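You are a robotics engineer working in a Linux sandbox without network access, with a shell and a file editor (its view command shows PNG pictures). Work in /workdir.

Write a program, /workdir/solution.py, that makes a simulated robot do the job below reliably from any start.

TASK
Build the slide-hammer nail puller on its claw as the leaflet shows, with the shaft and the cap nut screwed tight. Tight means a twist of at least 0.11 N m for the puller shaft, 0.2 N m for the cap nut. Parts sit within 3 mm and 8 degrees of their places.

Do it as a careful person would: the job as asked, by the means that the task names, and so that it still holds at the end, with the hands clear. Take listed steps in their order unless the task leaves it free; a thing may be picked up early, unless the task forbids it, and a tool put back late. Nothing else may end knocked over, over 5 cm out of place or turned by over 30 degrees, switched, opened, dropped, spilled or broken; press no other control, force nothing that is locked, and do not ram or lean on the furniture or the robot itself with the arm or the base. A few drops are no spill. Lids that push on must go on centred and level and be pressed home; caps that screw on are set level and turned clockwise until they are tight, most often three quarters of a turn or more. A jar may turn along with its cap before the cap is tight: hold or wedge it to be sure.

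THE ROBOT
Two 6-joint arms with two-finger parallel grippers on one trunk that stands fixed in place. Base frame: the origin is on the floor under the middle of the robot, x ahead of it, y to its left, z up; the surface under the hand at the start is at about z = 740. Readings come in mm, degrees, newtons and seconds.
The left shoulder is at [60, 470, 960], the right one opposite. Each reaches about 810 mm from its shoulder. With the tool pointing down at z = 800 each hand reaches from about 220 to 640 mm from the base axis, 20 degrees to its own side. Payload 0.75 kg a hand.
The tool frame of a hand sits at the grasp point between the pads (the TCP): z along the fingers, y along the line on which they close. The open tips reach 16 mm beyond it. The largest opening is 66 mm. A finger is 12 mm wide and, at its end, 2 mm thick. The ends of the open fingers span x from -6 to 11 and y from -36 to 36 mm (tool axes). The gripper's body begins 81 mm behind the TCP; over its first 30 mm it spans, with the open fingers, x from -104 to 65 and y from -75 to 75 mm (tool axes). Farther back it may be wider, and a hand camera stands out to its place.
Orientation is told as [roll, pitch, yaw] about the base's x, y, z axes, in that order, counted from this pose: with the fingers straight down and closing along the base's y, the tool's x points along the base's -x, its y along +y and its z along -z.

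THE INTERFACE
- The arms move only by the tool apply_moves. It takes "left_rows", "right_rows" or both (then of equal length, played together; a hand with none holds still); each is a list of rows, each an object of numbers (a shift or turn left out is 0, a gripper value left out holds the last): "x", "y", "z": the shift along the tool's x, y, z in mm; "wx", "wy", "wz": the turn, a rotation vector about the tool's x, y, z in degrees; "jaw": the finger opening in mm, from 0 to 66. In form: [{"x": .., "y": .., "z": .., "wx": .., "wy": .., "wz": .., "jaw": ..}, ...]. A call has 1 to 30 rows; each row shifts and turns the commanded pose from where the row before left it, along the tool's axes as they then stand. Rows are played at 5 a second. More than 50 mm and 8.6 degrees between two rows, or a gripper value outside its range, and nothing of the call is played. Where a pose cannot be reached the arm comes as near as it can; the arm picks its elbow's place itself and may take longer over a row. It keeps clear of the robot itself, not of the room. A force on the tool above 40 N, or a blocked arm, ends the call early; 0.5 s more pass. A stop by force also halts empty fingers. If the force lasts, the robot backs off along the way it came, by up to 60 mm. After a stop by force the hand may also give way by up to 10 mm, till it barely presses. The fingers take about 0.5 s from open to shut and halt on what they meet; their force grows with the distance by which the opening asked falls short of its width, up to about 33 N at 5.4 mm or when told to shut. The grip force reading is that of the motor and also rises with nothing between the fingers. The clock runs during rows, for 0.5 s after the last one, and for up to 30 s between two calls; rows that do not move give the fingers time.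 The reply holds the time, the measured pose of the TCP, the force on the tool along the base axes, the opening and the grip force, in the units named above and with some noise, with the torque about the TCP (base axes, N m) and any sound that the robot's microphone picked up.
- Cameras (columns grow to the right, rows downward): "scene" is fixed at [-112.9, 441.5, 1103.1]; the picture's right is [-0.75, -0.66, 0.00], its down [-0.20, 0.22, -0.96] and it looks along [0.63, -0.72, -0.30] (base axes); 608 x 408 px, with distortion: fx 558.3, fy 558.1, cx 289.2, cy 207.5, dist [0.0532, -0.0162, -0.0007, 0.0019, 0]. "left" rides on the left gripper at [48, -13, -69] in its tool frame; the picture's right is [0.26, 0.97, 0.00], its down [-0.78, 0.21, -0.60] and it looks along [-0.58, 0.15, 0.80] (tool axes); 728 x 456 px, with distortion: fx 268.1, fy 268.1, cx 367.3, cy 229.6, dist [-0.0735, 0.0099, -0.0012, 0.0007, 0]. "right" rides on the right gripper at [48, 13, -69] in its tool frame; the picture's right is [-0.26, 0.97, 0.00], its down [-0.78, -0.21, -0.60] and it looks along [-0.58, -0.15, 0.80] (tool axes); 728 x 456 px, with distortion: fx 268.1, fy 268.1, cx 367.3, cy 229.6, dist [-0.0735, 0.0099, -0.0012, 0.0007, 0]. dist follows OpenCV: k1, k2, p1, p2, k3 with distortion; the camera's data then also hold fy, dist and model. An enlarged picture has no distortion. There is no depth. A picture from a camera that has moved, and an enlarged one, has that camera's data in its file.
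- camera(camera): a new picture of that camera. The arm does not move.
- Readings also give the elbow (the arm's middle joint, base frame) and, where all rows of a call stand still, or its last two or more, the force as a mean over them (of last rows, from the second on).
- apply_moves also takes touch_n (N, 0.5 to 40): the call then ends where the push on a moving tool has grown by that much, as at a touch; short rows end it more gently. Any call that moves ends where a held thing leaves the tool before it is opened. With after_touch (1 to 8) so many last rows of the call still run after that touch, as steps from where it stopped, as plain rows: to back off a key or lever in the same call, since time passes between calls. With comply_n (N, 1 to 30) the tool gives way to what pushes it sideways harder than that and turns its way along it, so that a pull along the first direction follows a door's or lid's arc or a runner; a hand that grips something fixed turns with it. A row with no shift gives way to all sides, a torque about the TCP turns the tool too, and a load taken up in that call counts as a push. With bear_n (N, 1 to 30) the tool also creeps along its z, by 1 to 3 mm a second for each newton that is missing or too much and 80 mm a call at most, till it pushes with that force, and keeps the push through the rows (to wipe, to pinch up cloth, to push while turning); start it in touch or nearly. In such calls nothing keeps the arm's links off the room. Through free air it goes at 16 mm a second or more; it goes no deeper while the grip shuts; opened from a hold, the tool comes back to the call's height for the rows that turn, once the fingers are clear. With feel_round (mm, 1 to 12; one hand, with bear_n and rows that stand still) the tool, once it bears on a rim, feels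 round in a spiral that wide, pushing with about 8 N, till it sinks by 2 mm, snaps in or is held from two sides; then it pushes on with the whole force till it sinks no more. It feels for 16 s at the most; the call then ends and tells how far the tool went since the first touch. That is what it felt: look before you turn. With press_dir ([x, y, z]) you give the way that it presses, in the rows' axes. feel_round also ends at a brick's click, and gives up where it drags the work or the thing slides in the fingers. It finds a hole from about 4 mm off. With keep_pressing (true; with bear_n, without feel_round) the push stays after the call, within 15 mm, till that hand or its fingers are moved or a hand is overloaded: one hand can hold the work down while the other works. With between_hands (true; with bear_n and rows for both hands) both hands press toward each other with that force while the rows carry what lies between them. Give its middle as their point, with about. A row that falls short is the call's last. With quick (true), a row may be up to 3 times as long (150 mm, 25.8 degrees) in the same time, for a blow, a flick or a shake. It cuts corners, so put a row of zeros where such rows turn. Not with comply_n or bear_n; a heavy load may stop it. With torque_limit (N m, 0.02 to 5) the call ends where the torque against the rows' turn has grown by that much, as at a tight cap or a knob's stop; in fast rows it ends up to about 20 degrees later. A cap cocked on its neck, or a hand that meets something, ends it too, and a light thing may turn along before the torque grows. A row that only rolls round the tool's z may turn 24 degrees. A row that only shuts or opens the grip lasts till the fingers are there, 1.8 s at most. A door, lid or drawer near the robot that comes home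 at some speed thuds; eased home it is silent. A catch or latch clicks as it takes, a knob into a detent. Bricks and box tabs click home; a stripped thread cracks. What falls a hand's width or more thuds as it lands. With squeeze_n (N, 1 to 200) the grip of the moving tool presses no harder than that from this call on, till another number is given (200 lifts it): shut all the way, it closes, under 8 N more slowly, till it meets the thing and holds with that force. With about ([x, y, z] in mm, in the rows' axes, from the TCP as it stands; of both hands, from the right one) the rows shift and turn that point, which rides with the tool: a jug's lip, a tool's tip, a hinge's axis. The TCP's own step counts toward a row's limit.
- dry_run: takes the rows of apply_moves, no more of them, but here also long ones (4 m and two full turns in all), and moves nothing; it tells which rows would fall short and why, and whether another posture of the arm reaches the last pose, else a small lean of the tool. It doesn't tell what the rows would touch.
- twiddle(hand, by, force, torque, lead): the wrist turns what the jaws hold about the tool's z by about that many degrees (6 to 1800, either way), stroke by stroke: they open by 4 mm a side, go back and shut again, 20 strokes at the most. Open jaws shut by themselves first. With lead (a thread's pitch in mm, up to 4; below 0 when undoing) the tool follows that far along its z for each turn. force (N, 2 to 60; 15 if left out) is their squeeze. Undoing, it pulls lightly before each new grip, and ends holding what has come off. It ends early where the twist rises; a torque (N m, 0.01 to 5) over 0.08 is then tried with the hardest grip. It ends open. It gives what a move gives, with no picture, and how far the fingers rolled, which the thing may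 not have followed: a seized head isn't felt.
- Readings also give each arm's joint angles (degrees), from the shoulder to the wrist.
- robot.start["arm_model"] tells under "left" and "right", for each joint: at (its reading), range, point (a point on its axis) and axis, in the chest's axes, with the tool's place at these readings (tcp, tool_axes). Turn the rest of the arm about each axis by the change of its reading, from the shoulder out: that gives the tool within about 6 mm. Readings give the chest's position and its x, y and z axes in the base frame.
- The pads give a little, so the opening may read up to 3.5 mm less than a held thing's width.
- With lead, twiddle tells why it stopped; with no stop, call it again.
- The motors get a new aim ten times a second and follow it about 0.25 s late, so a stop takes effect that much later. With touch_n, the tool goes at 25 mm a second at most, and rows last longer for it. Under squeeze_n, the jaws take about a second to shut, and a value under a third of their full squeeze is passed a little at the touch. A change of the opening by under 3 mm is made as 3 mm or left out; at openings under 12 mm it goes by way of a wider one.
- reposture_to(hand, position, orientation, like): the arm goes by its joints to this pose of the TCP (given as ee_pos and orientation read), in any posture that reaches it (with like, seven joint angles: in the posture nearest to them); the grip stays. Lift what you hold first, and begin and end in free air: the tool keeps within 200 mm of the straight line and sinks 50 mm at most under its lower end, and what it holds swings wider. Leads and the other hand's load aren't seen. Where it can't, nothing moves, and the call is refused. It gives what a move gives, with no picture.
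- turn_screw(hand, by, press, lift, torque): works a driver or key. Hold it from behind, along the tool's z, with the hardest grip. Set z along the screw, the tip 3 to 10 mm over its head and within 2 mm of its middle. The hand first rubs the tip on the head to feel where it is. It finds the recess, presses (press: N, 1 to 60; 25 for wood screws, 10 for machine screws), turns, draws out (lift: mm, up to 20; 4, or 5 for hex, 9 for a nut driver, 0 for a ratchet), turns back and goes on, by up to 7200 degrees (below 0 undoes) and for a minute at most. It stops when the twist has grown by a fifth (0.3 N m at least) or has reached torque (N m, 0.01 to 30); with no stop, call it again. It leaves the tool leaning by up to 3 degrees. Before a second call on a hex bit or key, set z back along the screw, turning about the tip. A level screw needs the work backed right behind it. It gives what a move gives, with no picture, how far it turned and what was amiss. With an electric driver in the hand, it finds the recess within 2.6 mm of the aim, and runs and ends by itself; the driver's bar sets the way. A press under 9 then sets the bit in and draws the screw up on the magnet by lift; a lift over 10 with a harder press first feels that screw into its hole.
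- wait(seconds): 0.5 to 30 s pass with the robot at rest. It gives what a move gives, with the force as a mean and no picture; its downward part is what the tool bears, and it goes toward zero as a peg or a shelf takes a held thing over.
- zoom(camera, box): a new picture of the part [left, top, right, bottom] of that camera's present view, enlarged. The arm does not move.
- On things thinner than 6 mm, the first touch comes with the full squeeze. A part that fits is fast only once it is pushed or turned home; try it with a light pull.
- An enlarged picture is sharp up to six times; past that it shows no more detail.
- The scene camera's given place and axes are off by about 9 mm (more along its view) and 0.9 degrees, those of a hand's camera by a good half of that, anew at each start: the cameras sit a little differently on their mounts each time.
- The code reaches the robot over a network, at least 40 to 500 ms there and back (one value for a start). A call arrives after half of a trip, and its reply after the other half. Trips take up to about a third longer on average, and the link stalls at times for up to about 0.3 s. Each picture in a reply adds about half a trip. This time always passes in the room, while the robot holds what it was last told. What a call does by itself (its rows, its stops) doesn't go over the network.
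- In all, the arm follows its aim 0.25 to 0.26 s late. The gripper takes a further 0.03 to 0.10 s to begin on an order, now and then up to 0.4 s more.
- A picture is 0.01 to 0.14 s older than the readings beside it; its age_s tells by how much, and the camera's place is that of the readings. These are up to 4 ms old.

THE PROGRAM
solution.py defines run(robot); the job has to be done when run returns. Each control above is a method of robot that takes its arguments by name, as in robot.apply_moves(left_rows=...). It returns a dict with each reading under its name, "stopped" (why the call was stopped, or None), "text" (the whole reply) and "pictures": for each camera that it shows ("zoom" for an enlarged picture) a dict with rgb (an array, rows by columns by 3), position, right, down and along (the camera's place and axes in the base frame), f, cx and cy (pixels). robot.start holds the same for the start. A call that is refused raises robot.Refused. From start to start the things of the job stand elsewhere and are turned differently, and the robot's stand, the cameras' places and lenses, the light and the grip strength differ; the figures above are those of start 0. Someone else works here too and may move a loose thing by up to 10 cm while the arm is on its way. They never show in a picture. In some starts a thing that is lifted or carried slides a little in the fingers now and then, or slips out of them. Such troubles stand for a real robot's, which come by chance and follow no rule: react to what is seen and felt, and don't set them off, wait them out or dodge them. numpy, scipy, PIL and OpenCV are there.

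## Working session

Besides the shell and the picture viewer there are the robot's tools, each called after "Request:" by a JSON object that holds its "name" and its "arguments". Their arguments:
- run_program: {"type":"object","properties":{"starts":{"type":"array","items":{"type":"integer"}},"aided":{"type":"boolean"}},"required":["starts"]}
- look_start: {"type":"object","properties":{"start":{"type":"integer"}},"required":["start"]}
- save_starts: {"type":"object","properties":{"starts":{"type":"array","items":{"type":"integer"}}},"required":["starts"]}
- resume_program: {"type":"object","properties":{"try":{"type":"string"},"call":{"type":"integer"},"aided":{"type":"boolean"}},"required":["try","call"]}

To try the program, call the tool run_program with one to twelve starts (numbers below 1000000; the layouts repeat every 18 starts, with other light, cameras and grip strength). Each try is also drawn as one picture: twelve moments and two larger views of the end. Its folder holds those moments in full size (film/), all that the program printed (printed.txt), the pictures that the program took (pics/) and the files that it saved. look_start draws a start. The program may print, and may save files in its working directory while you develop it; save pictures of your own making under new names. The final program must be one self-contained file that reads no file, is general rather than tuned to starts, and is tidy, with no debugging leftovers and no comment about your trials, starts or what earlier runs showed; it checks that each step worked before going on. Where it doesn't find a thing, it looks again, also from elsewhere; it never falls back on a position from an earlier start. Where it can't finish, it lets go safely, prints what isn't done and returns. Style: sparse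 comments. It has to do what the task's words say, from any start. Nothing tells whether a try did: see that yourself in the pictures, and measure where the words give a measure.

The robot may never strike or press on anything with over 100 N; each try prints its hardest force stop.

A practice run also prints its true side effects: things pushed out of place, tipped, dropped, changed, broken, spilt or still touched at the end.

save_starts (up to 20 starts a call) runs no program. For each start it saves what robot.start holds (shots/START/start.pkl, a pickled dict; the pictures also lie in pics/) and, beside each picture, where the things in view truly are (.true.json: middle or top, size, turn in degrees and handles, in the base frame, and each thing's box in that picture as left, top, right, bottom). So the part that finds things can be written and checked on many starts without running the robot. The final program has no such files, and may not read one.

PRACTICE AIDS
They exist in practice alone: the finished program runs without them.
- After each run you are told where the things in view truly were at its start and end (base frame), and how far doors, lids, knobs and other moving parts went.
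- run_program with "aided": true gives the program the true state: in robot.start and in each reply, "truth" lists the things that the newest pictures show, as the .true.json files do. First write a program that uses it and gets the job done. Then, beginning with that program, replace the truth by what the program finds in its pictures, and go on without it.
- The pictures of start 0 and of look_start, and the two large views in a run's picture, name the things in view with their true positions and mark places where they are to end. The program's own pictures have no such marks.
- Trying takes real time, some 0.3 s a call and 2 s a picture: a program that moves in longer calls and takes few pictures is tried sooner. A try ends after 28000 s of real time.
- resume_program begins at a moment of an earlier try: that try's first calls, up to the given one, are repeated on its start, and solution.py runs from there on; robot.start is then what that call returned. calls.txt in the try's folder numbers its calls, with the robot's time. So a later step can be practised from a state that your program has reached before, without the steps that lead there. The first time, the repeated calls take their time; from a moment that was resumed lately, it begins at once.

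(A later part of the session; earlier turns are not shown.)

```bash
cd /workdir; cat p/3arm.py p/7room.py
```

```text
# ---------------------------------------------------------------- arms

class Arm:
    """One arm. Poses are true ones: the readings corrected by the calibrated errors."""

    def __init__(self, robot, name):
        self.robot, self.name, self.reply = robot, name, robot.start
        self.side = 1 if name == 'left' else -1
        self.sign = np.array([-1., 1, 1, -1, 1, -1]) if name == 'left' else np.ones(6)
        model = robot.start['arm_model'][name]
        self.shoulder = np.round(robot.start['chest position']) + model['point'][1]
        self.limits = np.sort(np.delete(model['range'], 2, 0) * self.sign[:, None], 1) * DEG
        self.lens = View(robot.start['pictures'][name])
        self.mounts = []
        self.note_mount(self.lens)
        self.errors = np.zeros(18)  # joint zeros; shift and turn of the shoulder; of the camera
        self.jaw, self.load, self.sag = 66., None, np.zeros(6)
        self.resync()

    def get(self, what):
        return np.array(self.reply[f'{self.name}_{what}'], float)

    def read_pose(self):
        R = Rotation.from_euler('xyz', self.get('orientation'), degrees=True).as_matrix()
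        return self.get('ee_pos'), R @ np.diag([-1., 1, -1])

    def joints(self, pose=None, rough=None):
        """Joint angles, refined by the finer reading of the pose."""
        p, R = pose or self.read_pose()
        if rough is None:
            rough = np.delete(self.get('joint angles'), 2) * self.sign * DEG

        def misfit(q):
            a, A = chain(q)[:2]
            return np.r_[(a + self.shoulder - p) / 0.1, rotvec(A @ R.T) / (0.05 * DEG), (q - rough) / (0.2 * DEG)]
        return least_squares(misfit, rough, method='lm').x

    def resync(self):
        self.sent = self.read_pose()
        self.q = self.joints()
        self.goal, self.sense, self.bias = self.q.copy(), np.zeros(6), np.zeros(6)

    def links(self, q, errors=None):
        errors = self.errors if errors is None else errors
        p, R, wrist, elbow = chain(q + errors[:6] * DEG)
        base, B = self.shoulder + errors[6:9], turn(errors[9:12] * DEG)
        return base + p @ B.T, B @ R, base + wrist @ B.T, base + elbow @ B.T

    def pose(self):
        return self.links(self.q)[:2]

    def aimed(self):
        return self.links(self.goal)[:2]

    def solve(self, p, R, bend=1):
        B = turn(self.errors[9:12] * DEG)
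        return unchain((p - self.shoulder - self.errors[6:9]) @ B, B.T @ R, bend) - self.errors[:6] * DEG

    def usable(self, q, bent=11):
        """Inside the joint ranges, and neither elbow nor wrist near to straight."""
        inside = np.all((q > self.limits[:, 0] + 4 * DEG) & (q < self.limits[:, 1] - 4 * DEG), -1)
        return inside & (abs(q[..., 4]) > bent * DEG) & (q[..., 2] > 30 * DEG)

    def note_mount(self, view):
        p, R = self.read_pose()
        self.mounts.append(np.r_[(view.p - p) @ R, rotvec(R.T @ view.R)])
        self.mount = np.median(self.mounts, 0)

    def camera_on(self, p, R, errors=None):
        errors = self.errors if errors is None else errors
        return p + R @ (self.mount[:3] + errors[12:15]), R @ turn(errors[15:] * DEG) @ turn(self.mount[3:])

    def camera(self, q, errors=None):
        return self.camera_on(*self.links(q, errors)[:2], errors)

    def adopt(self, view, rough=None):
        """Gives a fresh picture its joint angles and its true camera pose."""
        R = view.R @ turn(self.mount[3:]).T
        view.arm, view.q = self, self.joints((view.p - R @ self.mount[:3], R), rough)
        view.p, view.R = self.camera(view.q)
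        return view

    def picture(self):
        return self.adopt(View(self.robot.camera(camera=self.name)['pictures'][self.name]))

    def zoom(self, point, reach):
        """An enlarged picture of all within reach of the point."""
        self.lens.p, self.lens.R = self.camera(self.q)
        uv = self.lens.project(point + reach * np.r_[np.eye(3), -np.eye(3)])
        half = np.maximum(np.ptp(uv, axis=0) / 2, 20)
        half = min(max(half / self.lens.size), 0.45) * self.lens.size
        middle = np.clip(self.lens.project(point), half + 1, self.lens.size - half - 1)
        box = [int(v) for v in np.r_[middle - half, middle + half]]
        self.q = (view := self.adopt(View(self.robot.zoom(camera=self.name, box=box)['pictures']['zoom']))).q
        return view

    def lag(self, q, sense):
        """How far the command has to lead each joint against its weight and friction."""
        elbow = np.sin(q[1] + CRANK) * UPPER_ARM
        wrist = elbow + np.sin(q[1] + q[2]) * FOREARM
        weight = 9.81e-3 * (0.86 * elbow + 1.2 * wrist + 64 * np.sin(q[1] + q[2] + q[4]))
        high = np.array([.13, 1.05 - .1 * weight, .38, .35, 0, .25])
        low = np.array([-.13, .78 - .25 * weight, -.38, -.05, -.35, -.4])
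        return ((high + low) / 2 + sense * (high - low) / 2) * DEG

    def command(self, q):
        """Makes q the goal, and gives the pose to ask for so that the arm gets there."""
        self.sense = np.clip(self.sense + (q - self.goal) / (0.08 * DEG), -1, 1)
        self.bias += np.clip(self.sag - self.bias, -0.12 * DEG, 0.12 * DEG)  # a jerk locks a joint that is near its limit
        self.goal = q
        p, R = chain(q + self.lag(q, self.sense) + self.bias)[:2]
        return p + self.shoulder, R

    def follow(self, path, jaw=None, hold=1, **options):
        """Plays a path of joint angles. Returns why it was stopped or fell short, if it did."""
        rows = []
        for p, R in map(self.command, list(path) + [path[-1]] * hold):
            a, A = self.sent
            step = np.r_[(p - a) @ A, rotvec(A.T @ R) / DEG]
            parts = int(max(norm(step[:3]) / 49, norm(step[3:]) / 8.5)) + 1
            for k in range(parts):
                shift = step[:3] @ turn(step[3:] * DEG * k / parts)
                rows.append(dict(zip(('x', 'y', 'z', 'wx', 'wy', 'wz'), (np.r_[shift, step[3:]] / parts).tolist())))
            self.sent = p, R
        if jaw is not None:
            self.jaw = rows[0]['jaw'] = float(jaw)
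        for i in range(0, len(rows), 30):
            amiss = self.heed(self.robot.apply_moves(**{self.name + '_rows': rows[i:i + 30]}, **options))
            if amiss:
                return amiss
        return None

    def heed(self, reply):
        """Takes in the reply to a move. A stop leaves the command at the reading, a short row where the arm got to."""
        self.reply = reply
        amiss = reply['stopped'] or next((key for key in reply if key.startswith(self.name + ' hand')), None)
        self.q = self.joints()
        if amiss:
            say(self.name, 'arm stopped', amiss[:110], self.pose()[0])  #dbg
            self.resync()
            if not reply['stopped']:
                self.sent = self.command(self.q)
        hook(self)  #dbg
        self.check_load()
        return amiss

    def flip(self, q):
        """Bends the wrist over to its other side, which rows do not do reliably."""
        p, R = self.sent = self.command(q)
        angles = Rotation.from_matrix(R @ np.diag([-1., 1, -1])).as_euler('xyz', degrees=True)
        like = np.insert(q * self.sign / DEG, 2, 0)
        say('flip', self.name, q / DEG, self.pose()[0])  #dbg
        return self.heed(self.robot.reposture_to(hand=self.name, position=p.tolist(), orientation=angles.tolist(),
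                                                 like=like.tolist()))

    def sweep(self, path, speed=1., jaw=None, hold=1):
        """Plays a path of close steps, gently at its ends. Returns why it did not get through, if it did not."""
        speed, bent = np.broadcast_to(speed, len(path)), abs(path[:, 4]) > 0.99 * FLIP
        bent[[0, -1]] = True
        for leg in np.split(np.arange(len(path)), np.flatnonzero(np.diff(path[:, 4] > 0)) + 1):
            first, last = leg[bent[leg]][[0, -1]]
            amiss = self.flip(path[first]) if first else None
            amiss = amiss or self.follow(paced(path[first:last + 1], speed[first:last + 1]), jaw, hold)
            if amiss:
                return amiss
        return None

    def check_load(self):
        if self.load and self.jaw == 0 and (self.get('opening') < 5 or 'left the tool' in str(self.reply['stopped'])):
            raise Trouble(f'the {self.unload().name} slipped out of the fingers')

    def unload(self):
        part, self.load, self.sag, self.bias = self.load, None, np.zeros(6), np.zeros(6)
        if part:
            part.near = self.pose()[0]
        return part

    def release(self, jaw):
        self.unload()
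        self.grip(jaw, squeeze_n=200)

    def take(self, part, origin, axis, centred=False):
        """Notes how the part lies in the fingers."""
        p, R = self.pose()
        keep = [1, not centred, 1]
        spot, z = (origin - p) @ R * keep, unit(axis @ R * keep)
        x = unit(np.cross([0., 1, 0], z))
        self.load, part.origin, part.spot, part.hold = part, None, spot, np.array([x, np.cross(z, x), z])

    def held(self):
        p, R = self.pose()
        return p + R @ self.load.spot, R @ self.load.hold[2]

    def grip(self, jaw, **options):
        self.follow([self.goal], jaw, **options)
        return self.get('opening')

    def facing(self):
        return heading(np.cross(self.pose()[1][:, 1], UP))

    def slide(self, shift, **options):
        p, R = self.aimed()
        path = self.solve(p + np.linspace(0, 1, 2 + int(norm(shift) / 12))[1:, None] * shift, R, np.sign(self.goal[4]))
        if np.isfinite(path).any():
            self.follow(path[np.isfinite(path).all(1)], hold=0, **options)

    def hides(self, view, X, load=False):
        """Which of the points the fingers, and if asked the held part too, hide from a camera."""
        p, R = self.pose()
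        sight = (X[:, None] + np.arange(0, 60, 1.5)[:, None] * unit(view.p - X)[:, None] - p) @ R
        x, y, z = np.moveaxis(sight, 2, 0)
        low, high, thick = (np.interp(-z, -FINGER[:, 0], column) for column in FINGER.T[1:])
        y = abs(y) - self.get('opening') / 2
        hidden = (z < 17.5) & (x > low - 1.5) & (x < high + 1.5) & (y > -0.3) & (y < thick + 2)
        if load:
            own = (sight - self.load.spot) @ self.load.hold.T
            hidden |= self.load.distance(own[..., 2], norm(own[..., :2], axis=2)) < 1
        return hidden.any(1)


def joint_line(a, b):
    """Close steps from one posture to another; the wrist passes through straight by its pitch alone."""
    corners = [a, b]
    if a[4] * b[4] < 0:
        middle = a + (b - a) * a[4] / (a[4] - b[4])
        corners[1:1] = [middle + np.eye(6)[4] * np.sign(end[4]) * FLIP for end in (a, b)]
    return np.concatenate([np.linspace(u, v, int(norm((v - u) * REACH) / 12) + 2) for u, v in zip(corners, corners[1:])])


def paced(path, speed):
    """Picks rows along a path of close steps, so that the move starts and ends gently."""
    p, R = chain(path)[:2]
    rows = np.max([norm(np.diff(p, axis=0), axis=1) / 40, norm(rotvec(inv(R[:-1]) @ R[1:]), axis=1) / (7.5 * DEG),
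                   abs(np.diff(path, axis=0)).max(1) / (12 * DEG)], 0)
    along = np.cumsum(np.r_[0, rows + 1e-9] / speed)
    n = int(along[-1]) + 2
    steps = np.minimum(np.minimum(np.arange(n) + 1, n - np.arange(n)), 2)
    return np.stack([np.interp(np.cumsum(steps) / steps.sum() * along[-1], along, column) for column in path.T], 1)


# ---------------------------------------------------------------- keeping clear

def hand_points(jaw):
    """Points on the hand, in its tool axes."""
    points = [(x, side * (jaw / 2 + y), z) for z, a, b, thick in FINGER for side in (-1, 1)
              for x in np.linspace(a, b, 2 + int(b - a) // 25) for y in np.linspace(0, thick, 2 + int(thick) // 25)]
    for box in [(np.linspace(-43, 43, 7), np.linspace(-75, 75, 11), [-74]), ([-43, 43], np.linspace(-75, 75, 6), [-110]),
                (np.linspace(-98, -56, 4), [-25, 0, 25], [-95]), ([-104], [-25, 0, 25], [-115, -140, -165]),
                ([48], [-25, 0, 25], [-69]), ([70], [-30, -10, 10, 30], [-85, -110])]:
        points += itertools.product(*box)
    return np.array(points, float)


def arm_balls(arm, q):
    """Middles and radii of balls that cover the arm behind the hand."""
    p, R, wrist, elbow = arm.links(q)
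    balls = [wrist + R[..., 2] * d for d in (70, 35)] + [wrist + (elbow - wrist) * t for t in np.linspace(0, 1, 8)]
    return np.stack(balls, -2), np.r_[45, 45, np.full(8, 42)]


class Room:
    """What the arms have to keep clear of: a height map, the turned things and each other."""

    def __init__(self, arms, heights, things):
        self.arms, self.heights, self.things, self.field = arms, heights, things, None

    def cut(self, cells, height):
        self.heights[cells] = np.minimum(self.heights[cells], height)
        self.field = None

    def lower_than(self, height, size):
        """Where on the bench's grid nothing is as high as this."""
        return cv2.resize(1. * (ndimage.maximum_filter(self.heights, size) < TABLE + height), GRID.shape[1::-1])

    def gap(self, X, spare=None):
        """Distances from the things; those in spare count as so much farther away."""
        if self.field is None:
            solid = TABLE + 3 * CELL * np.arange(70) < self.heights[..., None]
            self.field = ndimage.distance_transform_edt(~solid, 3 * CELL).astype(np.float32) - 1.5 * CELL
        cells = (X - np.r_[GRID[0, 0], TABLE]) / (3 * CELL)
        gap = ndimage.map_coordinates(self.field, np.moveaxis(cells, -1, 0), order=1, mode='nearest')
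        for thing in self.things:
            if thing.origin is not None:
                near = norm(X - thing.middle(), axis=-1) < thing.height / 2 + 100
                gap[near] = np.minimum(gap[near], thing.gap(X[near]) + (spare or {}).get(thing, 0))
        return gap

    def other(self, arm):
        return self.arms[arm is self.arms[0]]

    def clearance(self, arm, q, jaw, spare=None, close=False):
        """The least gap at each pose. Close to the work, the fingertips may come right down to the bench."""
        points = hand_points(jaw)
        if arm.load and not close:
            points = np.r_[points, arm.load.shell()]
        p, R = arm.links(q)[:2]
        balls, radii = arm_balls(arm, q)
        X = np.concatenate([p[..., None, :] + points @ inv(R), balls], -2)
        radii = np.r_[np.zeros(len(points)), radii]
        floor = X[..., 2] - TABLE
        if close:
            floor = np.where(floor > 0.3 + 0.1 * np.r_[16 - points[:, 2], radii[len(points):] * 11], np.inf, 0)
        gap = np.minimum(self.gap(X, spare), floor)
        other = self.other(arm)
        p, R = other.pose()
        balls, sizes = arm_balls(other, other.q)
        for ball, size in zip(np.r_[p - np.outer([10, 45, 105], R[:, 2]), balls], np.r_[45, 72, 115, sizes]):
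            if other not in (spare or {}) and norm(X[..., ::8, :] - ball, axis=-1).min() < size + 150:
                gap = np.minimum(gap, norm(X - ball, axis=-1) - size - 15)
        return (gap - radii).min(-1)

    def route(self, arm, goal, jaw):
        """A short joint path to the goal that keeps well clear of all, and the gaps along it."""
        nodes = [arm.goal, goal]
        for q in nodes[:2]:
            p, R = arm.links(q)[:2]
            back = unit((arm.shoulder - p) * [1, 1, 0])
            side = np.cross(UP, back)
            outs = 0, 110 * back, 70 * side, -70 * side, -90 * R[:, 2]
            shifts = [up * UP + out for up in (0, 50, 140, 290) for out in outs][1:]
            ends = arm.solve(p + shifts, R, np.sign(q[4]))
            nodes += list(ends[arm.usable(ends) & (abs(ends - q).max(1) < 2)]) + [np.r_[q[0], HOME[1:]]]
        nodes = np.array(nodes)
        spare = self.clearance(arm, nodes, jaw)
        nodes = nodes[(spare > 12) | (np.arange(len(nodes)) < 2)]
        cost, known = norm((nodes[:, None] - nodes) * REACH, axis=2) + 40, {}
        while True:
            onward, stops = dijkstra(cost, indices=1, return_predecessors=True)[1], [0]
            while stops[-1] != 1:
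                stops.append(onward[stops[-1]])
            legs = list(zip(stops, stops[1:]))
            if all(leg in known for leg in legs):
                break
            for a, b in set(legs) - set(known):
                q = joint_line(nodes[a], nodes[b])
                gap = self.clearance(arm, q, jaw)
                known[a, b], known[b, a] = (q, gap), (q[::-1], gap[::-1])
                risk = (np.maximum(28 - gap, 0) / 7) ** 2 + 30 * np.maximum(6 - gap, 0) ** 2
                cost[a, b] = cost[b, a] = cost[a, b] * (1 + risk.mean())
        path, gaps = (np.concatenate(column) for column in zip(*(known[leg] for leg in legs)))
        if gaps.min() < 15: say('ROUTE', arm.name, gaps.min(), spare[:2], len(legs), len(known) // 2)  #dbg
        if gaps.min() < min(4, spare[:2].min() - 3):
            raise Trouble(f'no clear way for the {arm.name} arm')
        return path, gaps

    def travel(self, arm, goal, jaw=None):
        for top_speed in np.array([1, 0.5, 0.3, 0.2]) * (1 if not arm.load else 0.22 if arm.load.heavy else 0.45):
            if abs(arm.q - goal).max() < 3 * DEG and jaw in (None, arm.jaw):
                return
            path, gaps = self.route(arm, goal, jaw or arm.jaw)
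            speed = np.minimum(np.maximum(ndimage.minimum_filter(gaps, 5) / 32, 0.3), top_speed)
            if not arm.sweep(path, speed, jaw) and abs(arm.q - goal).max() < 12 * DEG:
                return
            say('OFF', arm.name, (arm.q - goal) / DEG, goal / DEG, [k for k in arm.reply if ' ' in k][2:-2])  #dbg
            arm.goal = arm.q
        raise Trouble(f'the {arm.name} arm does not get to its place')

    def look(self, arm, point, cost, elevation, distances=(240, 290, 340), jaw=None):
        """Turns the arm's camera on the point, along the azimuth of least cost that it can take."""
        az, el, far = np.array(list(itertools.product(range(0, 360, 10), elevation + np.array([0, 9, 18]), distances))).T
        ray = (rot(2, az * DEG) @ rot(1, el * DEG))[..., 0]
        R = tool(az + 10 * arm.side, 72 - el)
        q = arm.solve(point - far[:, None] * ray - R @ arm.mount[:3], R)
        costs = np.where(arm.usable(q) & (q[:, 2] < 140 * DEG), cost(az) + 0.7 * el + far / 15 + 4 * norm(q - arm.q, axis=1), np.inf)
        for i in np.argsort(costs)[:min(150, np.isfinite(costs).sum())]:
            sight = point - np.arange(40, far[i], 8)[:, None] * ray[i]
            if self.clearance(arm, q[i], jaw or arm.jaw) > 25 and self.gap(sight).min() > 9:
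                self.travel(arm, q[i], jaw)
                return az[i]
        raise Trouble(f'the {arm.name} camera gets no clear view')


class Way:
    """A straight way, along an axis through base, for a spot that rides with the tool.

    The hand swings round the axis as it goes, which keeps its soft joints from sticking.
    """

    def __init__(self, arm, spot, hold, base, axis, marks, swings):
        self.arm, self.spot, self.hold, self.base, self.axis = arm, spot, hold, base, axis
        self.marks, self.swings = marks, np.array(swings, float)
        self.azimuth, self.bend, self.score, self.height, self.offset = 0., 1, -np.inf, marks[-1], np.zeros(3)

    def joints(self, height, azimuth=None):
        azimuth = self.azimuth + np.interp(height, self.marks, self.swings) if azimuth is None else azimuth
        R = frame(self.axis) @ rot(2, azimuth * DEG) @ self.hold
        return self.arm.solve(self.base + self.offset + np.multiply.outer(height, self.axis) - R @ self.spot, R, self.bend)

    def plan(self, room, azimuths, jaw, spare, cost, margin=7):
        """Takes the azimuth, swing and wrist bend with the most room and the easiest posture."""
        heights = np.unique(np.r_[self.marks, np.arange(self.marks[0], self.marks[-1], 25)])
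        best = self.azimuth, self.swings, self.bend
        for swings, self.bend in itertools.product((self.swings, -self.swings), (1, -1)):
            q = self.joints(heights, azimuths[:, None] + np.interp(heights, self.marks, swings))
            good = self.arm.usable(q).all(1) & (abs(np.diff(q, axis=1)).max((1, 2)) < 1)
            if good.any():
                gap, q = room.clearance(self.arm, q[good], jaw, spare, close=True).min(1), abs(q[good]) / DEG
                ease = np.minimum(q[..., 4].min(1), 30) / 4 + np.minimum(q[..., 2].min(1), 55) / 5 - q[..., 3].max(1) / 30
                score = np.where(gap > margin, np.minimum(gap, 18) + ease - cost(azimuths[good] + swings[-2]), -np.inf)
                if score.max() > self.score:
                    self.score, best = score.max(), (azimuths[good][score.argmax()], swings, self.bend)
        (self.azimuth, self.swings, self.bend), self.jaw = best, jaw
        return self

    def reached(self):
        p, R = self.arm.pose()
        return p + R @ self.spot - self.base

    def miss(self):
        return self.reached() - self.height * self.axis

    def bearing(self):
        return self.azimuth + np.interp(self.height, self.marks, self.swings)

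    def twist(self):
        """The torque about the axis that holds back a clockwise turn."""
        lever = (self.arm.pose()[0] - self.base) / 1000
        return (self.arm.get('wrist_torque') + np.cross(lever, self.arm.get('wrist_force'))) @ self.axis

    def go(self, height, step=4., steer=0.6, level=0., give=np.inf):
        """Moves in steps, steering out part of the miss sideways and lengthways. False if held up by more than give."""
        for h in np.linspace(self.height, height, int(abs(height - self.height) / step + 0.75) + 1)[1:]:
            path = self.joints(np.linspace(self.height, h, 2 + int(abs(h - self.height) / 10 + 0.7))[1:])
            if not np.isfinite(path).all():
                raise Trouble(f'the {self.arm.name} arm is out of reach')
            stopped = self.arm.follow(path, hold=0)
            lag = self.reached() @ self.axis - h
            say('  way', round(h, 1), self.reached() - h * self.axis, self.offset, self.arm.get('wrist_force'), self.arm.get('opening'))  #dbg
            self.height = h + lag if stopped else h
            if stopped or lag > give:
                return False
            self.offset = self.offset - steer * (self.reached() - (h + lag) * self.axis) - level * lag * self.axis
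        return True

    def begin(self, room, jaw=None):
        self.height = self.marks[-1]
        room.travel(self.arm, self.joints(self.height), jaw)

    def sidle(self, room, azimuth, jaw):
        """Brings the open fingers to the way's present height from the side."""
        self.offset = 12 * UP - 55 * rot(2, azimuth * DEG)[:, 0]
        room.travel(self.arm, self.joints(self.height, azimuth), jaw)
        self.arm.slide(-self.offset)
        self.offset = np.zeros(3)

    def stroke(self, room, jaw, spare, bent=14, through=None):
        """The longest run of azimuths, clockwise, that the hand can orbit at its present height."""
        azimuths = (heading(self.base - self.arm.shoulder) if through is None else through) + np.arange(130, -131, -5.)
        q = self.joints(np.full(len(azimuths), self.height), azimuths)
        good = self.arm.usable(q, bent)
        good[1:] &= abs(np.diff(q, axis=0)).max(1) < 0.7
        if good.any():
            good[good] = room.clearance(self.arm, q[good], jaw, spare, close=True) > 8
        good[26] |= through is not None
        runs = ndimage.label(good)[0]
        run = runs[26] if through is not None else np.bincount(runs, good).argmax()
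        azimuths = azimuths[good & (runs == run)]
        return azimuths[abs(azimuths - np.median(azimuths)) <= 70] if len(azimuths) else azimuths

    def rehearse(self, marks):
        """Orbits with open fingers. Gives, at each mark, the offset that keeps the hand on its circle and the arm's friction."""
        offsets, frictions = [], []
        for start, end in zip(marks, marks[1:]):
            self.orbit(start, end)
            offsets.append(self.offset - self.miss())
            frictions.append(self.twist())
            self.offset = self.offset - 0.5 * self.miss()
        return ndimage.uniform_filter1d(offsets, 3, 0), ndimage.median_filter(frictions, 3, mode='mirror')

    def orbit(self, start, end, sink=0.):
        t = np.linspace(0, 1, int(abs(end - start) / 8) + 2)[1:]
        path, self.height = self.joints(self.height - sink * t, start + (end - start) * t), self.height - sink
        if not np.isfinite(path).all() or self.arm.follow(path, hold=0):
            raise Trouble(f'the {self.arm.name} hand was stopped while turning')
```

```bash
cd /workdir; cat p/dev.py; for s in 115 111; do grep -v ' way \|  mark' runs/034_start$s/log.txt | tail -75 | cut -c1-260; echo; done
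```

```text
import pickle, traceback, builtins
np.set_printoptions(precision=1, suppress=True, linewidth=220)
MOVES = []; SHOTS = []; JOB = []
def say(*words):
    with open('log.txt', 'a') as f: builtins.print(int(max(a.reply['time'] for a in JOB[0].arms)) if JOB else '', *[round(float(w), 2) if isinstance(w, float) else w for w in words], file=f)
def keep(name, x):
    with open(name + '.pkl', 'wb') as f: pickle.dump(x, f)
def true_of(arm, names):
    return [(t['name'][:9], t['centre'], t.get('yaw'), t.get('tilt'), t.get('foot_top_z')) for t in arm.reply.get('truth', []) if t['name'] in names and (t['name'] not in ('brass ferrule', 'leather grip') or norm(np.array(t['centre']) - arm.pose()[0]) < 70)]
def note(tag, arm, part):
    say(tag, part.name, arm.name, 'F', arm.get('wrist_force'), 'T', arm.reply[arm.name + '_wrist_torque'], 'o', arm.get('opening'), arm.reply.get('heard', ''), true_of(arm, [part.name]))
def shot(tag, arm, part, views, origin, axis, share, extra=None):
    if 'truth' in arm.robot.start: arm.reply = arm.robot.wait(seconds=0.5)
    guess = arm.held() if arm.load else (part.origin, part.axis)
    say(tag, len(SHOTS), part.name, 'share', share, 'moved', None if guess[0] is None else origin - guess[0], 'lean', (axis - guess[1]) / DEG, *(['post', extra[3], extra[1] - extra[4]] if extra else []))
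    d = dict(tag=tag, part=JOB[0].parts.index(part), arm=arm.name, pose=arm.pose(), opening=arm.get('opening'), guess=guess, fit=(origin, axis, share), extra=extra, truth=arm.reply.get('truth'),
             views=[dict(png=cv2.imencode('.png', v.rgb)[1], focal=v.focal, centre=v.centre, dist=v.dist, p=v.p, R=v.R, arm=v.arm.name, free=cv2.imencode('.png', v.free)[1]) for v in views])
    keep(f'shot{len(SHOTS):02d}', d); SHOTS.append(1)
print = lambda *w: say('PRINT', *w)
def hook(arm): pass
CALLS = [0]
class Counted:
    def __init__(self, robot): self.inner, self.start, self.Refused = robot, robot.start, robot.Refused
    def __getattr__(self, name):
        def call(**kw):
            r = getattr(self.inner, name)(**kw); CALLS[0] += 1
            return r
        return call
class Saver(pickle.Pickler):
    def persistent_id(self, o): return 'robot' if isinstance(o, Counted) else o.__name__ if isinstance(o, type) and o in (Job, Arm, Room, Part, Way, View) else None
def checkpoint(job, tag):
    import io, zlib, copyreg
    f = io.BytesIO(); field, job.room.field = job.room.field, None
    old = [(a.reply, a.lens.rgb) for a in job.arms]
    for a in job.arms: a.reply = {k: v for k, v in a.reply.items() if k not in ('pictures', 'truth', 'text')}; a.lens.rgb = None
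    Saver(f, 4).dump(job); job.room.field = field
    for a, o in zip(job.arms, old): a.reply, a.lens.rgb = o
    open(f'state{CALLS[0]}.z', 'wb').write(zlib.compress(f.getvalue())); say('STATE', CALLS[0], tag)
def restore(robot, text):
    import io, zlib, base64
    u = pickle.Unpickler(io.BytesIO(zlib.decompress(base64.b64decode(text)))); u.persistent_load = lambda k: robot if k == 'robot' else globals()[k]
    return u.load()
_persist = Job.persist
def persist(self, step, part):
    if step != self.set_out: checkpoint(self, part.name)
    return _persist(self, step, part)
Job.persist = persist
STATE = None
def rest_of(job):
    for part in job.parts[len(job.built):]:
        job.persist(job.add_ring if part.bore else job.add_screwed, part)
        part.origin, part.axis = job.post(part).at(job.seat(part)), job.post(part).axis
        job.built.append(part)
    job.push_home()
    job.finish()
def after(job): pass
def run(robot):
    robot = Counted(robot)
    JOB.append(restore(robot, STATE) if STATE else Job(robot))
    try: (rest_of if STATE else Job.run)(JOB[0]); after(JOB[0])
    except Exception: say(traceback.format_exc())
    if 'truth' in robot.start:
        names = {p.name for p in JOB[0].parts}
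        T = robot.camera(camera='scene')['truth']; S = robot.start['truth']
        say('FINAL', [(t['name'][:4], *[int(c) for c in t['centre']], t.get('tilt')) for t in sorted(T, key=lambda t: t['centre'][2]) if t['name'] in names], 'claw', [t['centre'] for t in S + T if t['name'].endswith('claw')])
    say('END')
1250 picked leather grip left F [ 7.6 -4.3  0.1] T [-0.04, 0.03, -0.06] o 26.7  [('leather g', [581.0, 13.0, 750.0], 0.0, 0, [740.0, 759.0])]
1253 mount leather grip left 312.0 [ -0.  -0. -15.] 1 33.4
1270 align 34 leather grip share 0.68 moved [ 0.3  0.6 -0.4] lean [-0.5 -0.3 -0. ]
1270 post 0.53 [-0.  0. -0.] [ -0.7   1.7 230.9]
1285 down [ 1.  -1.   0.2] leather grip left F [ 2.4 -1.6  4. ] T [0.12, 0.03, 0.0] o 26.7  [('leather g', [451.0, -99.0, 946.0], -86.0, 0, [936.0, 955.0]), ('leather g', [450.0, -100.0, 973.0], 16.0, 1, [963.0, 982.0])]
1291 seated 35 leather grip share 0.66 moved None lean [-0.2  0.4 -0. ]
1291 sighted leather grip 0.66 0.08 -0.02
1291 STATE 653 brass ferrule
1302 confirm 36 brass ferrule share 0.62 moved [-0.6  0.5  0.1] lean [ 0.  0. -0.]
1310 picked brass ferrule right F [-2.7 -2.4  1.2] T [-0.03, -0.01, -0.01] o 24.5  [('brass fer', [387.0, 6.0, 745.0], -178.0, 0, [740.0, 749.0])]
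1312 mount brass ferrule right 40.0 [ 0.  0. 15.] 1 36.2
1330 align 37 brass ferrule share 0.67 moved [-0.1  0.8  0.6] lean [ 0.  -0.8 -0. ]
1330 post 0.63 [-0.1 -0.6  0.4] [ -0.8   1.1 231.3]
1342 down [0.2 1.2 0.4] brass ferrule right F [-0.6 -0.8  4.2] T [-0.06, 0.1, -0.01] o 24.5  [('brass fer', [450.0, -98.0, 987.0], -162.0, 1, [982.0, 992.0])]
1348 seated 38 brass ferrule share 0.65 moved None lean [-0.2  0.3 -0. ]
1348 sighted brass ferrule 0.65 0.43 -0.16
1348 STATE 685 cap nut
1357 confirm 39 cap nut share 0.63 moved [ 0.1 -0.5  0.3] lean [ 0.  0. -0.]
1368 picked cap nut right F [-7.  -4.6  1.1] T [0.03, -0.1, -0.03] o 27.0  [('cap nut', [470.0, -230.0, 750.0], -62.0, 0, [740.0, 760.0])]
1370 mount cap nut right 40.0 [ 0.  0. 15.] 1 36.2
1377 right arm stopped the hand is far behind its command [ 489.  -179.2  976. ]
1377 OFF right [-11.   10.   -4.    3.6  11.1 -58.6] [ 42.6  19.5  68.2   4.5  67.2 -11.6] ["right joints allow a turn about the tool's z of"]
1394 align 40 cap nut share 0.74 moved [-0.2  0.1 -0.4] lean [0.4 0.2 0. ]
1394 post 0.6 [-0.   0.4  0.2] [ -0.8   1.5 231.5]
1401 threaded [  1.    2.6 228.7] cap nut right F [1.6 0.  8.8] T [0.01, 0.35, 0.03] o 27.0  [('cap nut', [451.0, -97.0, 1008.0], 137.0, 0, [998.0, 1019.0])]
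1413 started cap nut right F [-4.4 -6.4 -0.8] T [-0.15, -0.01, 0.08] o 26.7  [('cap nut', [449.0, -99.0, 1008.0], 75.0, 0, [998.0, 1018.0])]
1426 reach cap nut right 1 48 113.67 -26.33 [-0.1  0.4  8.1]
1442 friction [ 4.  4.  4. -1.  1.  1.  6.  7.  7.  7.]
1462 stroke [7, 4, 8, 10, 4, 9, 0, 1, 3, 5] [0.8 0.3 0.1] [ 0.1 -2.3  0.3] cap nut right F [-3.1 -7.  -0.5] T [-0.39, 0.06, 0.08] o 26.7  [('cap nut', [449.0, -100.0, 1008.0], -67.0, 1, [997.0, 1018.0])]
1484 stroke [11, 5, 7, 11, 2, 5, 1, 1, 4, 3] [ 0.1 -0.   0.2] [ 1.4 -0.9  0.2] cap nut right F [-2.8 -6.4 -0.5] T [-0.18, 0.02, 0.07] o 27.0  [('cap nut', [450.0, -98.0, 1007.0], 153.0, 0, [997.0, 1017.0])]
1505 stroke [9, 3, 5, 10, 2, 10, 5, 4, 3, 2] [0.8 0.4 0.8] [ 1.6 -1.2  1.2] cap nut right F [-3.5 -6.6  0.3] T [-0.24, -0.01, 0.06] o 26.7  [('cap nut', [450.0, -98.0, 1007.0], 15.0, 0, [997.0, 1017.0])]
1527 stroke [4, 1, 6, 9, 6, 9, 0, 2, 3, 5] [-0.3 -0.3  0.5] [ 0.7 -1.1  0.9] cap nut right F [-3.5 -6.9 -0.1] T [-0.38, 0.09, 0.08] o 26.4  [('cap nut', [450.0, -99.0, 1006.0], -127.0, 0, [996.0, 1016.0])]
1549 stroke [12, 2, 8, 8, 4, 7, 2, 1, 2, 4] [1.1 0.9 0.3] [ 1.1 -0.7  0.4] cap nut right F [-2.9 -6.9 -0.6] T [-0.28, -0.01, 0.08] o 27.0  [('cap nut', [450.0, -98.0, 1006.0], 92.0, 0, [996.0, 1016.0])]
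1571 stroke [8, 3, 4, 13, 6, 11, 2, 0, 6, 3] [0.2 0.9 0.2] [ 1.4 -0.3  0.8] cap nut right F [-2.1 -6.5 -0.4] T [-0.21, -0.1, 0.07] o 26.7  [('cap nut', [450.0, -98.0, 1005.0], -46.0, 0, [995.0, 1015.0])]
1593 stroke [7, 7, 3, 10, 3, 7, 7, -1, 2, 4] [ 0.5  0.3 -0.2] [ 1.6 -0.   0.1] cap nut right F [-3.3 -7.9  0.9] T [-0.4, 0.01, 0.07] o 26.4  [('cap nut', [451.0, -98.0, 1005.0], 172.0, 0, [995.0, 1015.0])]
1615 stroke [8, 7, 4, 9, 5, 8, 0, 2, 1, 0] [ 0.9  1.2 -0.1] [ 1.5  0.5 -0.1] cap nut right F [-3.5 -7.4 -0.2] T [-0.34, 0.01, 0.03] o 27.0  [('cap nut', [450.0, -97.0, 1004.0], 31.0, 0, [994.0, 1014.0])]
1637 stroke [10, 8, 6, 5, 3, 6, -1, 3, 2, 5] [0.4 0.2 0.4] [0.4 1.2 0.8] cap nut right F [-3.1 -7.2  0.2] T [-0.31, 0.0, 0.07] o 26.7  [('cap nut', [451.0, -97.0, 1004.0], -108.0, 0, [994.0, 1014.0])]
1659 stroke [9, 7, 6, 8, 1, 7, 2, 0, 4, 3] [0.8 0.2 0.9] [-0.2  1.6  0.9] cap nut right F [-4.1 -6.7  0.2] T [-0.39, 0.03, 0.05] o 26.4  [('cap nut', [451.0, -97.0, 1003.0], 111.0, 0, [993.0, 1013.0])]
1681 stroke [8, 7, 5, 11, 1, 5, 0, 1, 3, 5] [ 0.8  1.1 -0.2] [1.4 2.2 0.2] cap nut right F [-4.  -7.4 -1. ] T [-0.37, -0.04, 0.07] o 27.0  [('cap nut', [451.0, -96.0, 1003.0], -30.0, 0, [993.0, 1013.0])]
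1703 stroke [8, 5, 6, 10, 2, 6, 1, 2, 2, 4] [ 0.7  0.4 -1. ] [ 0.6  3.7 -0.9] cap nut right F [-3.1 -7.4 -1.7] T [-0.19, -0.13, 0.06] o 26.7  [('cap nut', [452.0, -95.0, 1002.0], -169.0, 0, [992.0, 1013.0])]
1725 stroke [10, 8, 6, 15, 4, 7, -2, 4, 5, 6] [0.5 1.4 0. ] [0.6 3.9 0.4] cap nut right F [-4.1 -7.5 -0.8] T [-0.39, 0.11, 0.07] o 26.4  [('cap nut', [452.0, -95.0, 1002.0], 50.0, 0, [992.0, 1012.0])]
1746 stroke [8, 4, 3, 10, 3, 9, 2, 3, 4, 8] [ 0.4  0.2 -0.4] [-0.1  5.2 -0.6] cap nut right F [-3.8 -6.6 -0.5] T [-0.18, -0.01, 0.08] o 27.0  [('cap nut', [452.0, -94.0, 1001.0], -90.0, 1, [991.0, 1012.0])]
1768 stroke [7, 9, 6, 7, 5, 12, 9, 14, 17, 25] [1.  0.8 0.4] [-0.2  6.8  0.2] cap nut right F [-4.2 -7.3  0.5] T [-0.12, -0.05, 0.24] o 26.7  [('cap nut', [453.0, -92.0, 1001.0], 136.0, 1, [991.0, 1011.0])]
1779 stroke [32, 41] [0.3 0.7 0.5] [1.2 2.7 0.5] cap nut right F [5.1 0.  0.1] T [-0.1, 0.13, 0.44] o 26.7  [('cap nut', [451.0, -91.0, 1001.0], 108.0, 0, [991.0, 1011.0])]
1787 seated 41 cap nut share 0.7 moved [-1.1  3.5 -0.2] lean [-0.  0. -0.]
1787 sighted cap nut 0.7 0.55 -0.15
1802 seated 42 sliding weight share 0.5 moved [ 0.1  6.1 -0.7] lean [-0.  0. -0.]
1802 sighted sliding weight 0.5 0.06 -0.67
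1802 home [-0.  -6.4 -0. ]
1814   push [-0.2 -0.4  0.2] [ 2.4  3.8 -3.1]
1815   push [-0.3 -0.5  0.2] [ 3.1  6.3 -3. ]
1816   push [-0.9 -0.7  0.3] [ 4.2  7.8 -4.3]
1817   push [-1.  -1.6  0.3] [ 6.4  8.9 -4.4]
1818   push [-1.4 -2.3  0.6] [ 8.6 10.7 -6.7]
1837 seated 43 sliding weight share 0.64 moved [-1.2 -1.5  0.1] lean [-0.  0. -0.]
1837 sighted sliding weight 0.64 0.06 0.15
1837 home [-0.  -4.8 -0. ]
1853   push [-0.  -0.3  0. ] [ 0.3  2.9 -1.3]
1854   push [-0.1 -0.4  0.1] [ 2.4  4.5 -1.9]
1856   push [-0.2 -0.7  0. ] [ 3.8  5.7 -3.1]
1857   push [-0.5 -1.1  0.1] [ 4.9  7.2 -3.1]
1858   push [-0.8 -1.6 -0. ] [ 5.   8.1 -4. ]
1859   push [-1.  -1.9 -0. ] [ 5.6  9.  -4.3]
1860   push [-1.1 -2.4 -0.1] [ 7.  10.6 -4.6]
1879 seated 44 sliding weight share 0.53 moved [-0.8 -1.1  0.1] lean [-0.  0. -0.]
1879 sighted sliding weight 0.53 0.06 0.09
1879 home [-0.  -3.7 -0. ]
1895   push [-0.2 -0.3 -0. ] [ 2.2  4.7 -0.9]
1896   push [-0.4 -0.5 -0. ] [ 2.6  5.2 -2. ]
1898   push [-1.3 -1.3 -0. ] [ 4.5  7.6 -3.4]
1899   push [-1.5 -1.6 -0. ] [ 4.5  8.1 -3.2]
1900   push [-1.5 -2.   0. ] [ 6.7  9.4 -4.2]
1903 PRINT The nail puller is built, with the shaft and the cap nut tight.
1908 FINAL [('anvi', 450, -95, 796, 0), ('rubb', 450, -96, 806, 0), ('slid', 449, -96, 840, 0), ('pull', 450, -96, 886, 0), ('stop', 450, -95, 921, 0), ('bras', 450, -96, 931, 0), ('leat', 450, -95, 945, 0), ('whit', 450, -95, 959, 0), ('leat', 450, -96, 972, 
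1908 END

1161 sighted white spacer 0.51 0.13 1.07
1161 STATE 622 leather grip
1171 confirm 30 leather grip share 0.69 moved [ 0.1 -0.5  0.4] lean [ 0. -0. -0.]
1180 picked leather grip right F [0.7 0.8 1.6] T [-0.02, -0.02, -0.04] o 26.9  [('leather g', [437.0, -290.0, 750.0], 112.0, 1, [740.0, 759.0])]
1182 mount leather grip right 32.0 [ 0.  0. 15.] 1 36.3
1190 right arm stopped the hand is far behind its command [ 488.4 -206.9  917.2]
1190 OFF right [-12.   10.7   5.2  -1.1   7.4  80. ] [41.6 20.5 66.8  4.6 69.7 -4.7] ["right joints allow a turn about the tool's z of"]
1196 right arm stopped the hand is far behind its command [ 498.8 -169.7  991.6]
1196 OFF right [-10.1   5.2   1.2   1.6   3.9  34. ] [41.6 20.5 66.8  4.6 69.7 -4.7] ["right joints allow a turn about the tool's z of"]
1218 align 31 leather grip share 0.69 moved [ 0.4  0.7 -0.1] lean [ 0.5 -0.7  0. ]
1218 post 0.47 [ 0.1  0.  -0.3] [ -1.1   1.5 229.7]
1233 down [1.  1.2 1.3] leather grip right F [2.5 0.8 8.7] T [-0.03, 0.13, 0.03] o 26.9  [('leather g', [451.0, -97.0, 946.0], -92.0, 0, [936.0, 955.0]), ('leather g', [451.0, -97.0, 973.0], -87.0, 2, [963.0, 983.0])]
1238 seated 32 leather grip share 0.68 moved None lean [-0.3  0.4 -0. ]
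1238 sighted leather grip 0.68 0.05 1.04
1238 STATE 659 brass ferrule
1246 confirm 33 brass ferrule share 0.71 moved [-0.9  0.2  0.1] lean [-0. -0. -0.]
1255 picked brass ferrule right F [-3.2 -1.1  3.5] T [0.01, 0.02, -0.06] o 24.5  [('brass fer', [493.0, -228.0, 745.0], 82.0, 0, [740.0, 749.0])]
1257 mount brass ferrule right 32.0 [ 0.  0. 15.] 1 36.3
1273 align 34 brass ferrule share 0.63 moved [ 0.2  0.5 -0. ] lean [ 0.5 -0.4  0. ]
1273 post 0.52 [0.3 0.3 0.7] [ -0.8   1.8 230.5]
1285 down [ 1.4 -0.   0.1] brass ferrule right F [1.5 0.2 5.4] T [-0.04, 0.14, 0.07] o 24.5  [('brass fer', [451.0, -98.0, 987.0], -39.0, 0, [982.0, 991.0])]
1290 seated 35 brass ferrule share 0.69 moved None lean [-0.2  0.4 -0. ]
1290 sighted brass ferrule 0.69 0.44 0.25
1290 STATE 690 cap nut
1300 confirm 36 cap nut share 0.6 moved [-0.1  0.2  0.4] lean [-0.  0. -0.]
1310 picked cap nut right F [-1.7 -2.6  1.7] T [0.03, -0.05, 0.0] o 26.9  [('cap nut', [285.0, 42.0, 750.0], 45.0, 0, [740.0, 760.0])]
1312 mount cap nut right 32.0 [ 0.  0. 15.] 1 36.3
1329 align 37 cap nut share 0.65 moved [ 0.9  1.2 -0.2] lean [ 0.5 -0.4  0. ]
1329 post 0.52 [-0.1 -0.6 -0.1] [ -0.9   1.2 230.4]
1336 threaded [ -1.    2.  228.7] cap nut right F [0.8 0.1 1.9] T [0.09, 0.22, 0.09] o 26.9  [('cap nut', [450.0, -97.0, 1008.0], -19.0, 0, [998.0, 1018.0])]
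1348 started cap nut right F [-4.  -5.6 -1.8] T [-0.07, 0.0, 0.13] o 26.6  [('cap nut', [450.0, -98.0, 1008.0], -71.0, 0, [998.0, 1018.0])]
1359 reach cap nut right 1 48 108.81 -26.19 [-3.1 -0.   7.3]
1375 friction [3. 9. 3. 3. 3. 3. 6. 9. 9. 9.]
1395 stroke [12, -2, 8, 10, 4, 6, 6, 1, 1, 2] [-0.3 -0.2 -0.8] [ 0.2 -0.6 -0.4] cap nut right F [-2.7 -4.5  0.2] T [-0.22, -0.01, 0.08] o 26.9  [('cap nut', [451.0, -98.0, 1008.0], 153.0, 0, [998.0, 1018.0])]
1415 stroke [8, 1, 6, 10, 5, 4, 2, 0, 3, 0] [-0.4 -0.4 -0.4] [-0.4 -0.4  0.2] cap nut right F [-4.4 -6.2  0.5] T [-0.31, -0.01, 0.05] o 26.6  [('cap nut', [451.0, -98.0, 1007.0], 18.0, 0, [997.0, 1017.0])]
1436 stroke [8, 2, 4, 9, 0, 2, 1, 0, 7, 0] [ 0.1  0.3 -0.1] [ 0.1 -0.2 -0.1] cap nut right F [-4.2 -6.7 -0.4] T [-0.27, 0.14, 0.05] o 26.9  [('cap nut', [451.0, -97.0, 1007.0], -117.0, 0, [997.0, 1017.0])]
1456 stroke [7, 0, 8, 6, 0, 0, 4, -1, 3, 0] [-0.2 -0.1  0.2] [-0.5 -0.5  0.4] cap nut right F [-3.9 -7.3 -0.7] T [-0.22, -0.05, 0.04] o 26.6  [('cap nut', [451.0, -98.0, 1006.0], 108.0, 0, [996.0, 1016.0])]
1477 stroke [11, -1, 6, 7, 5, 1, 2, -2, 2, 3] [-0.5  0.3 -0.1] [-0.6 -0.1 -0. ] cap nut right F [-4.2 -5.7 -0.3] T [-0.33, 0.09, 0.08] o 26.9  [('cap nut', [451.0, -98.0, 1006.0], -27.0, 0, [996.0, 1016.0])]
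1498 stroke [11, 5, 4, 6, 1, 6, 2, 3, 2, 3] [ 0.  -0.3 -0. ] [-0.4  0.1  0.2] cap nut right F [-3.1 -5.3  0.9] T [-0.21, -0.04, 0.08] o 26.6  [('cap nut', [451.0, -97.0, 1005.0], -162.0, 0, [995.0, 1015.0])]
1519 stroke [10, 3, 9, 3, 0, 7, 0, 0, 3, 2] [-0.1 -0.3 -0.5] [-0.5  0.4 -0.2] cap nut right F [-3.4 -6.8  1. ] T [-0.26, 0.03, 0.06] o 27.3  [('cap nut', [451.0, -97.0, 1005.0], 63.0, 0, [995.0, 1015.0])]
1540 stroke [9, 0, 4, 3, 1, 7, 5, -1, 5, 3] [-0.3  0.7  0.2] [-0.5  0.3  0.4] cap nut right F [-3.2 -5.4  0.3] T [-0.2, -0.11, 0.08] o 26.6  [('cap nut', [451.0, -97.0, 1004.0], -72.0, 0, [994.0, 1015.0])]
1561 stroke [11, 2, 5, 6, 0, 6, 3, 3, 0, 1] [ 0.4 -0.1 -0. ] [-1.1  0.7  0.4] cap nut right F [-4.  -6.3  0. ] T [-0.33, 0.08, 0.05] o 27.3  [('cap nut', [451.0, -97.0, 1004.0], 153.0, 0, [994.0, 1014.0])]
1581 stroke [14, -2, 5, 5, -3, 5, 6, 5, 4, 3] [-0.2  0.4 -0. ] [-1.3  0.7  0.5] cap nut right F [-3.9 -5.2 -0.5] T [-0.32, 0.08, 0.07] o 26.6  [('cap nut', [451.0, -97.0, 1003.0], 18.0, 0, [993.0, 1014.0])]
1602 stroke [11, 4, 6, 8, 2, 3, 9, 2, 4, 4] [0.3 0.1 0.4] [-1.1  1.   0.8] cap nut right F [-3.3 -6.7  0.3] T [-0.22, -0.06, 0.08] o 27.3  [('cap nut', [451.0, -97.0, 1003.0], -116.0, 0, [993.0, 1013.0])]
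1623 stroke [9, 0, 6, 5, 1, 4, 1, -1, 3, 4] [-0.7 -0.3  0.1] [-2.   0.9  0.4] cap nut right F [-3.  -6.  -0.2] T [-0.25, -0.05, 0.08] o 26.6  [('cap nut', [451.0, -97.0, 1003.0], 109.0, 0, [992.0, 1013.0])]
1643 stroke [5, 0, 7, 8, 2, 7, 2, -1, -1, 7] [-0.8  0.5  0.4] [-1.8  0.7  1. ] cap nut right F [-2.8 -5.8 -0.2] T [-0.27, 0.0, 0.11] o 27.3  [('cap nut', [450.0, -97.0, 1002.0], -26.0, 0, [992.0, 1012.0])]
1664 stroke [11, -1, 10, 6, 4, 7, 4, 2, 3, 2] [-0.5  0.3  0. ] [-1.6  0.6  0.7] cap nut right F [-3.  -5.8  0.4] T [-0.21, 0.0, 0.06] o 26.6  [('cap nut', [450.0, -97.0, 1002.0], -161.0, 0, [992.0, 1012.0])]
1684 stroke [11, -1, 6, 8, 0, 7, 2, 0, 3, 5] [-0.4  0.1  0.1] [-2.6  0.8 -0.1] cap nut right F [-3.3 -5.3 -0.3] T [-0.24, -0.01, 0.09] o 26.9  [('cap nut', [450.0, -97.0, 1001.0], 63.0, 0, [991.0, 1011.0])]
1704 stroke [8, 6, 14, 15, 13, 21, 30, 50, 32] [-0.2 -0.2  0.5] [-2.2  2.7  0.6] cap nut right F [-2.3 -5.4 -0.1] T [-0.13, -0.06, 0.36] o 27.3  [('cap nut', [450.0, -95.0, 1001.0], -41.0, 0, [991.0, 1011.0])]
1713 seated 38 cap nut share 0.71 moved [-0.6  2.6  0.5] lean [ 0.  0. -0.]
1713 sighted cap nut 0.71 0.49 0.56
1731 seated 39 sliding weight share 0.6 moved [-0.   4.   0.1] lean [ 0. -0.  0.]
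1731 sighted sliding weight 0.6 0.07 0.17
1731 home [-0.  -4.2 -0. ]
1742   push [-0.2 -0.2 -0. ] [ 3.   4.1 -2.8]
1743   push [-0.9 -0.5 -0.1] [ 4.1  6.8 -2.8]
1744   push [-1.3 -0.9 -0.2] [ 3.7  6.5 -2.8]
1745   push [-1.6 -2.  -0. ] [ 5.7  6.8 -4.6]
1746   push [-1.7 -2.5 -0. ] [ 6.6  8.7 -5.4]
1747   push [-1.9 -3.   0. ] [ 6.8  8.9 -5.3]
1767 seated 40 sliding weight share 0.61 moved [-1.2 -1.1 -0.3] lean [-0.  0. -0.]
1767 sighted sliding weight 0.61 0.07 -0.31
1767 home [-0.  -3.1 -0. ]
1784   push [-0.7 -0.2 -0.1] [ 2.4  4.6 -3.3]
1785   push [-0.9 -0.7 -0.1] [ 3.6  5.7 -3.6]
1786   push [-1.4 -1.3  0.3] [ 5.9  7.8 -4.3]
1787   push [-1.7 -1.7  0.2] [ 6.7  8.3 -5.3]
1788   push [-2.  -1.8  0.1] [ 7.5  9.9 -5.3]
1789   push [-2.2 -2.1  0.1] [ 7.2 11.5 -6.7]
1809 seated 41 sliding weight share 0.6 moved [-1.4 -1.2 -0.4] lean [ 0.  0. -0.]
1809 sighted sliding weight 0.6 0.07 -0.4
1809 home [-0.  -1.9 -0. ]
1809 PRINT The nail puller is built, with the shaft and the cap nut tight.
1814 FINAL [('anvi', 450, -97, 796, 0), ('rubb', 450, -97, 806, 0), ('slid', 449, -97, 840, 0), ('pull', 450, -97, 886, 0), ('stop', 450, -96, 921, 0), ('bras', 450, -97, 931, 0), ('leat', 450, -96, 945, 0), ('whit', 450, -96, 959, 0), ('leat', 450, -96, 972, 
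1814 END
```

```bash
cd /workdir; ls runs/034_start115 | head -80; for r in runs/03[0-4]_*; do grep -H 'FINAL' $r/log.txt | sed "s/FINAL.*'pull', \([^)]*\)).*claw/ \1 claw/" | cut -c1-150; done
```

```text
calls.txt
film
film.png
log.txt
pics
printed.txt
shot00.pkl
shot01.pkl
shot02.pkl
shot03.pkl
shot04.pkl
shot05.pkl
shot06.pkl
shot07.pkl
shot08.pkl
shot09.pkl
shot10.pkl
shot11.pkl
shot12.pkl
shot13.pkl
shot14.pkl
shot15.pkl
shot16.pkl
shot17.pkl
shot18.pkl
shot19.pkl
shot20.pkl
shot21.pkl
shot22.pkl
shot23.pkl
shot24.pkl
shot25.pkl
shot26.pkl
shot27.pkl
shot28.pkl
shot29.pkl
shot30.pkl
shot31.pkl
shot32.pkl
shot33.pkl
shot34.pkl
shot35.pkl
shot36.pkl
shot37.pkl
shot38.pkl
shot39.pkl
shot40.pkl
shot41.pkl
shot42.pkl
shot43.pkl
shot44.pkl
solution.py
state301.z
state357.z
state409.z
state463.z
state502.z
state540.z
state575.z
state618.z
state653.z
state685.z
state89.z
runs/034_start110/log.txt:1775  450, -150, 886, 0 claw [[450.0, -131.0, 765.0]]
runs/034_start111/log.txt:1814  450, -97, 886, 0 claw [[450.0, -81.0, 765.0]]
runs/034_start112/log.txt:921  286, -111, 760, 90 claw [[450.0, -81.0, 765.0]]
runs/034_start113/log.txt:1817  450, -98, 886, 0 claw [[450.0, -81.0, 765.0]]
runs/034_start114/log.txt:1424  450, -98, 886, 0 claw [[450.0, -81.0, 765.0]]
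runs/034_start115/log.txt:1908  450, -96, 886, 0 claw []
runs/034_start116/log.txt:2308  500, -150, 886, 0 claw [[500.0, -131.0, 765.0]]
runs/034_start117/log.txt:1685  450, -150, 886, 0 claw []
runs/034_start123/log.txt:1443  550, 1, 886, 0 claw []
runs/034_start124/log.txt:1493  500, -50, 886, 0 claw [[500.0, -31.0, 765.0]]
```

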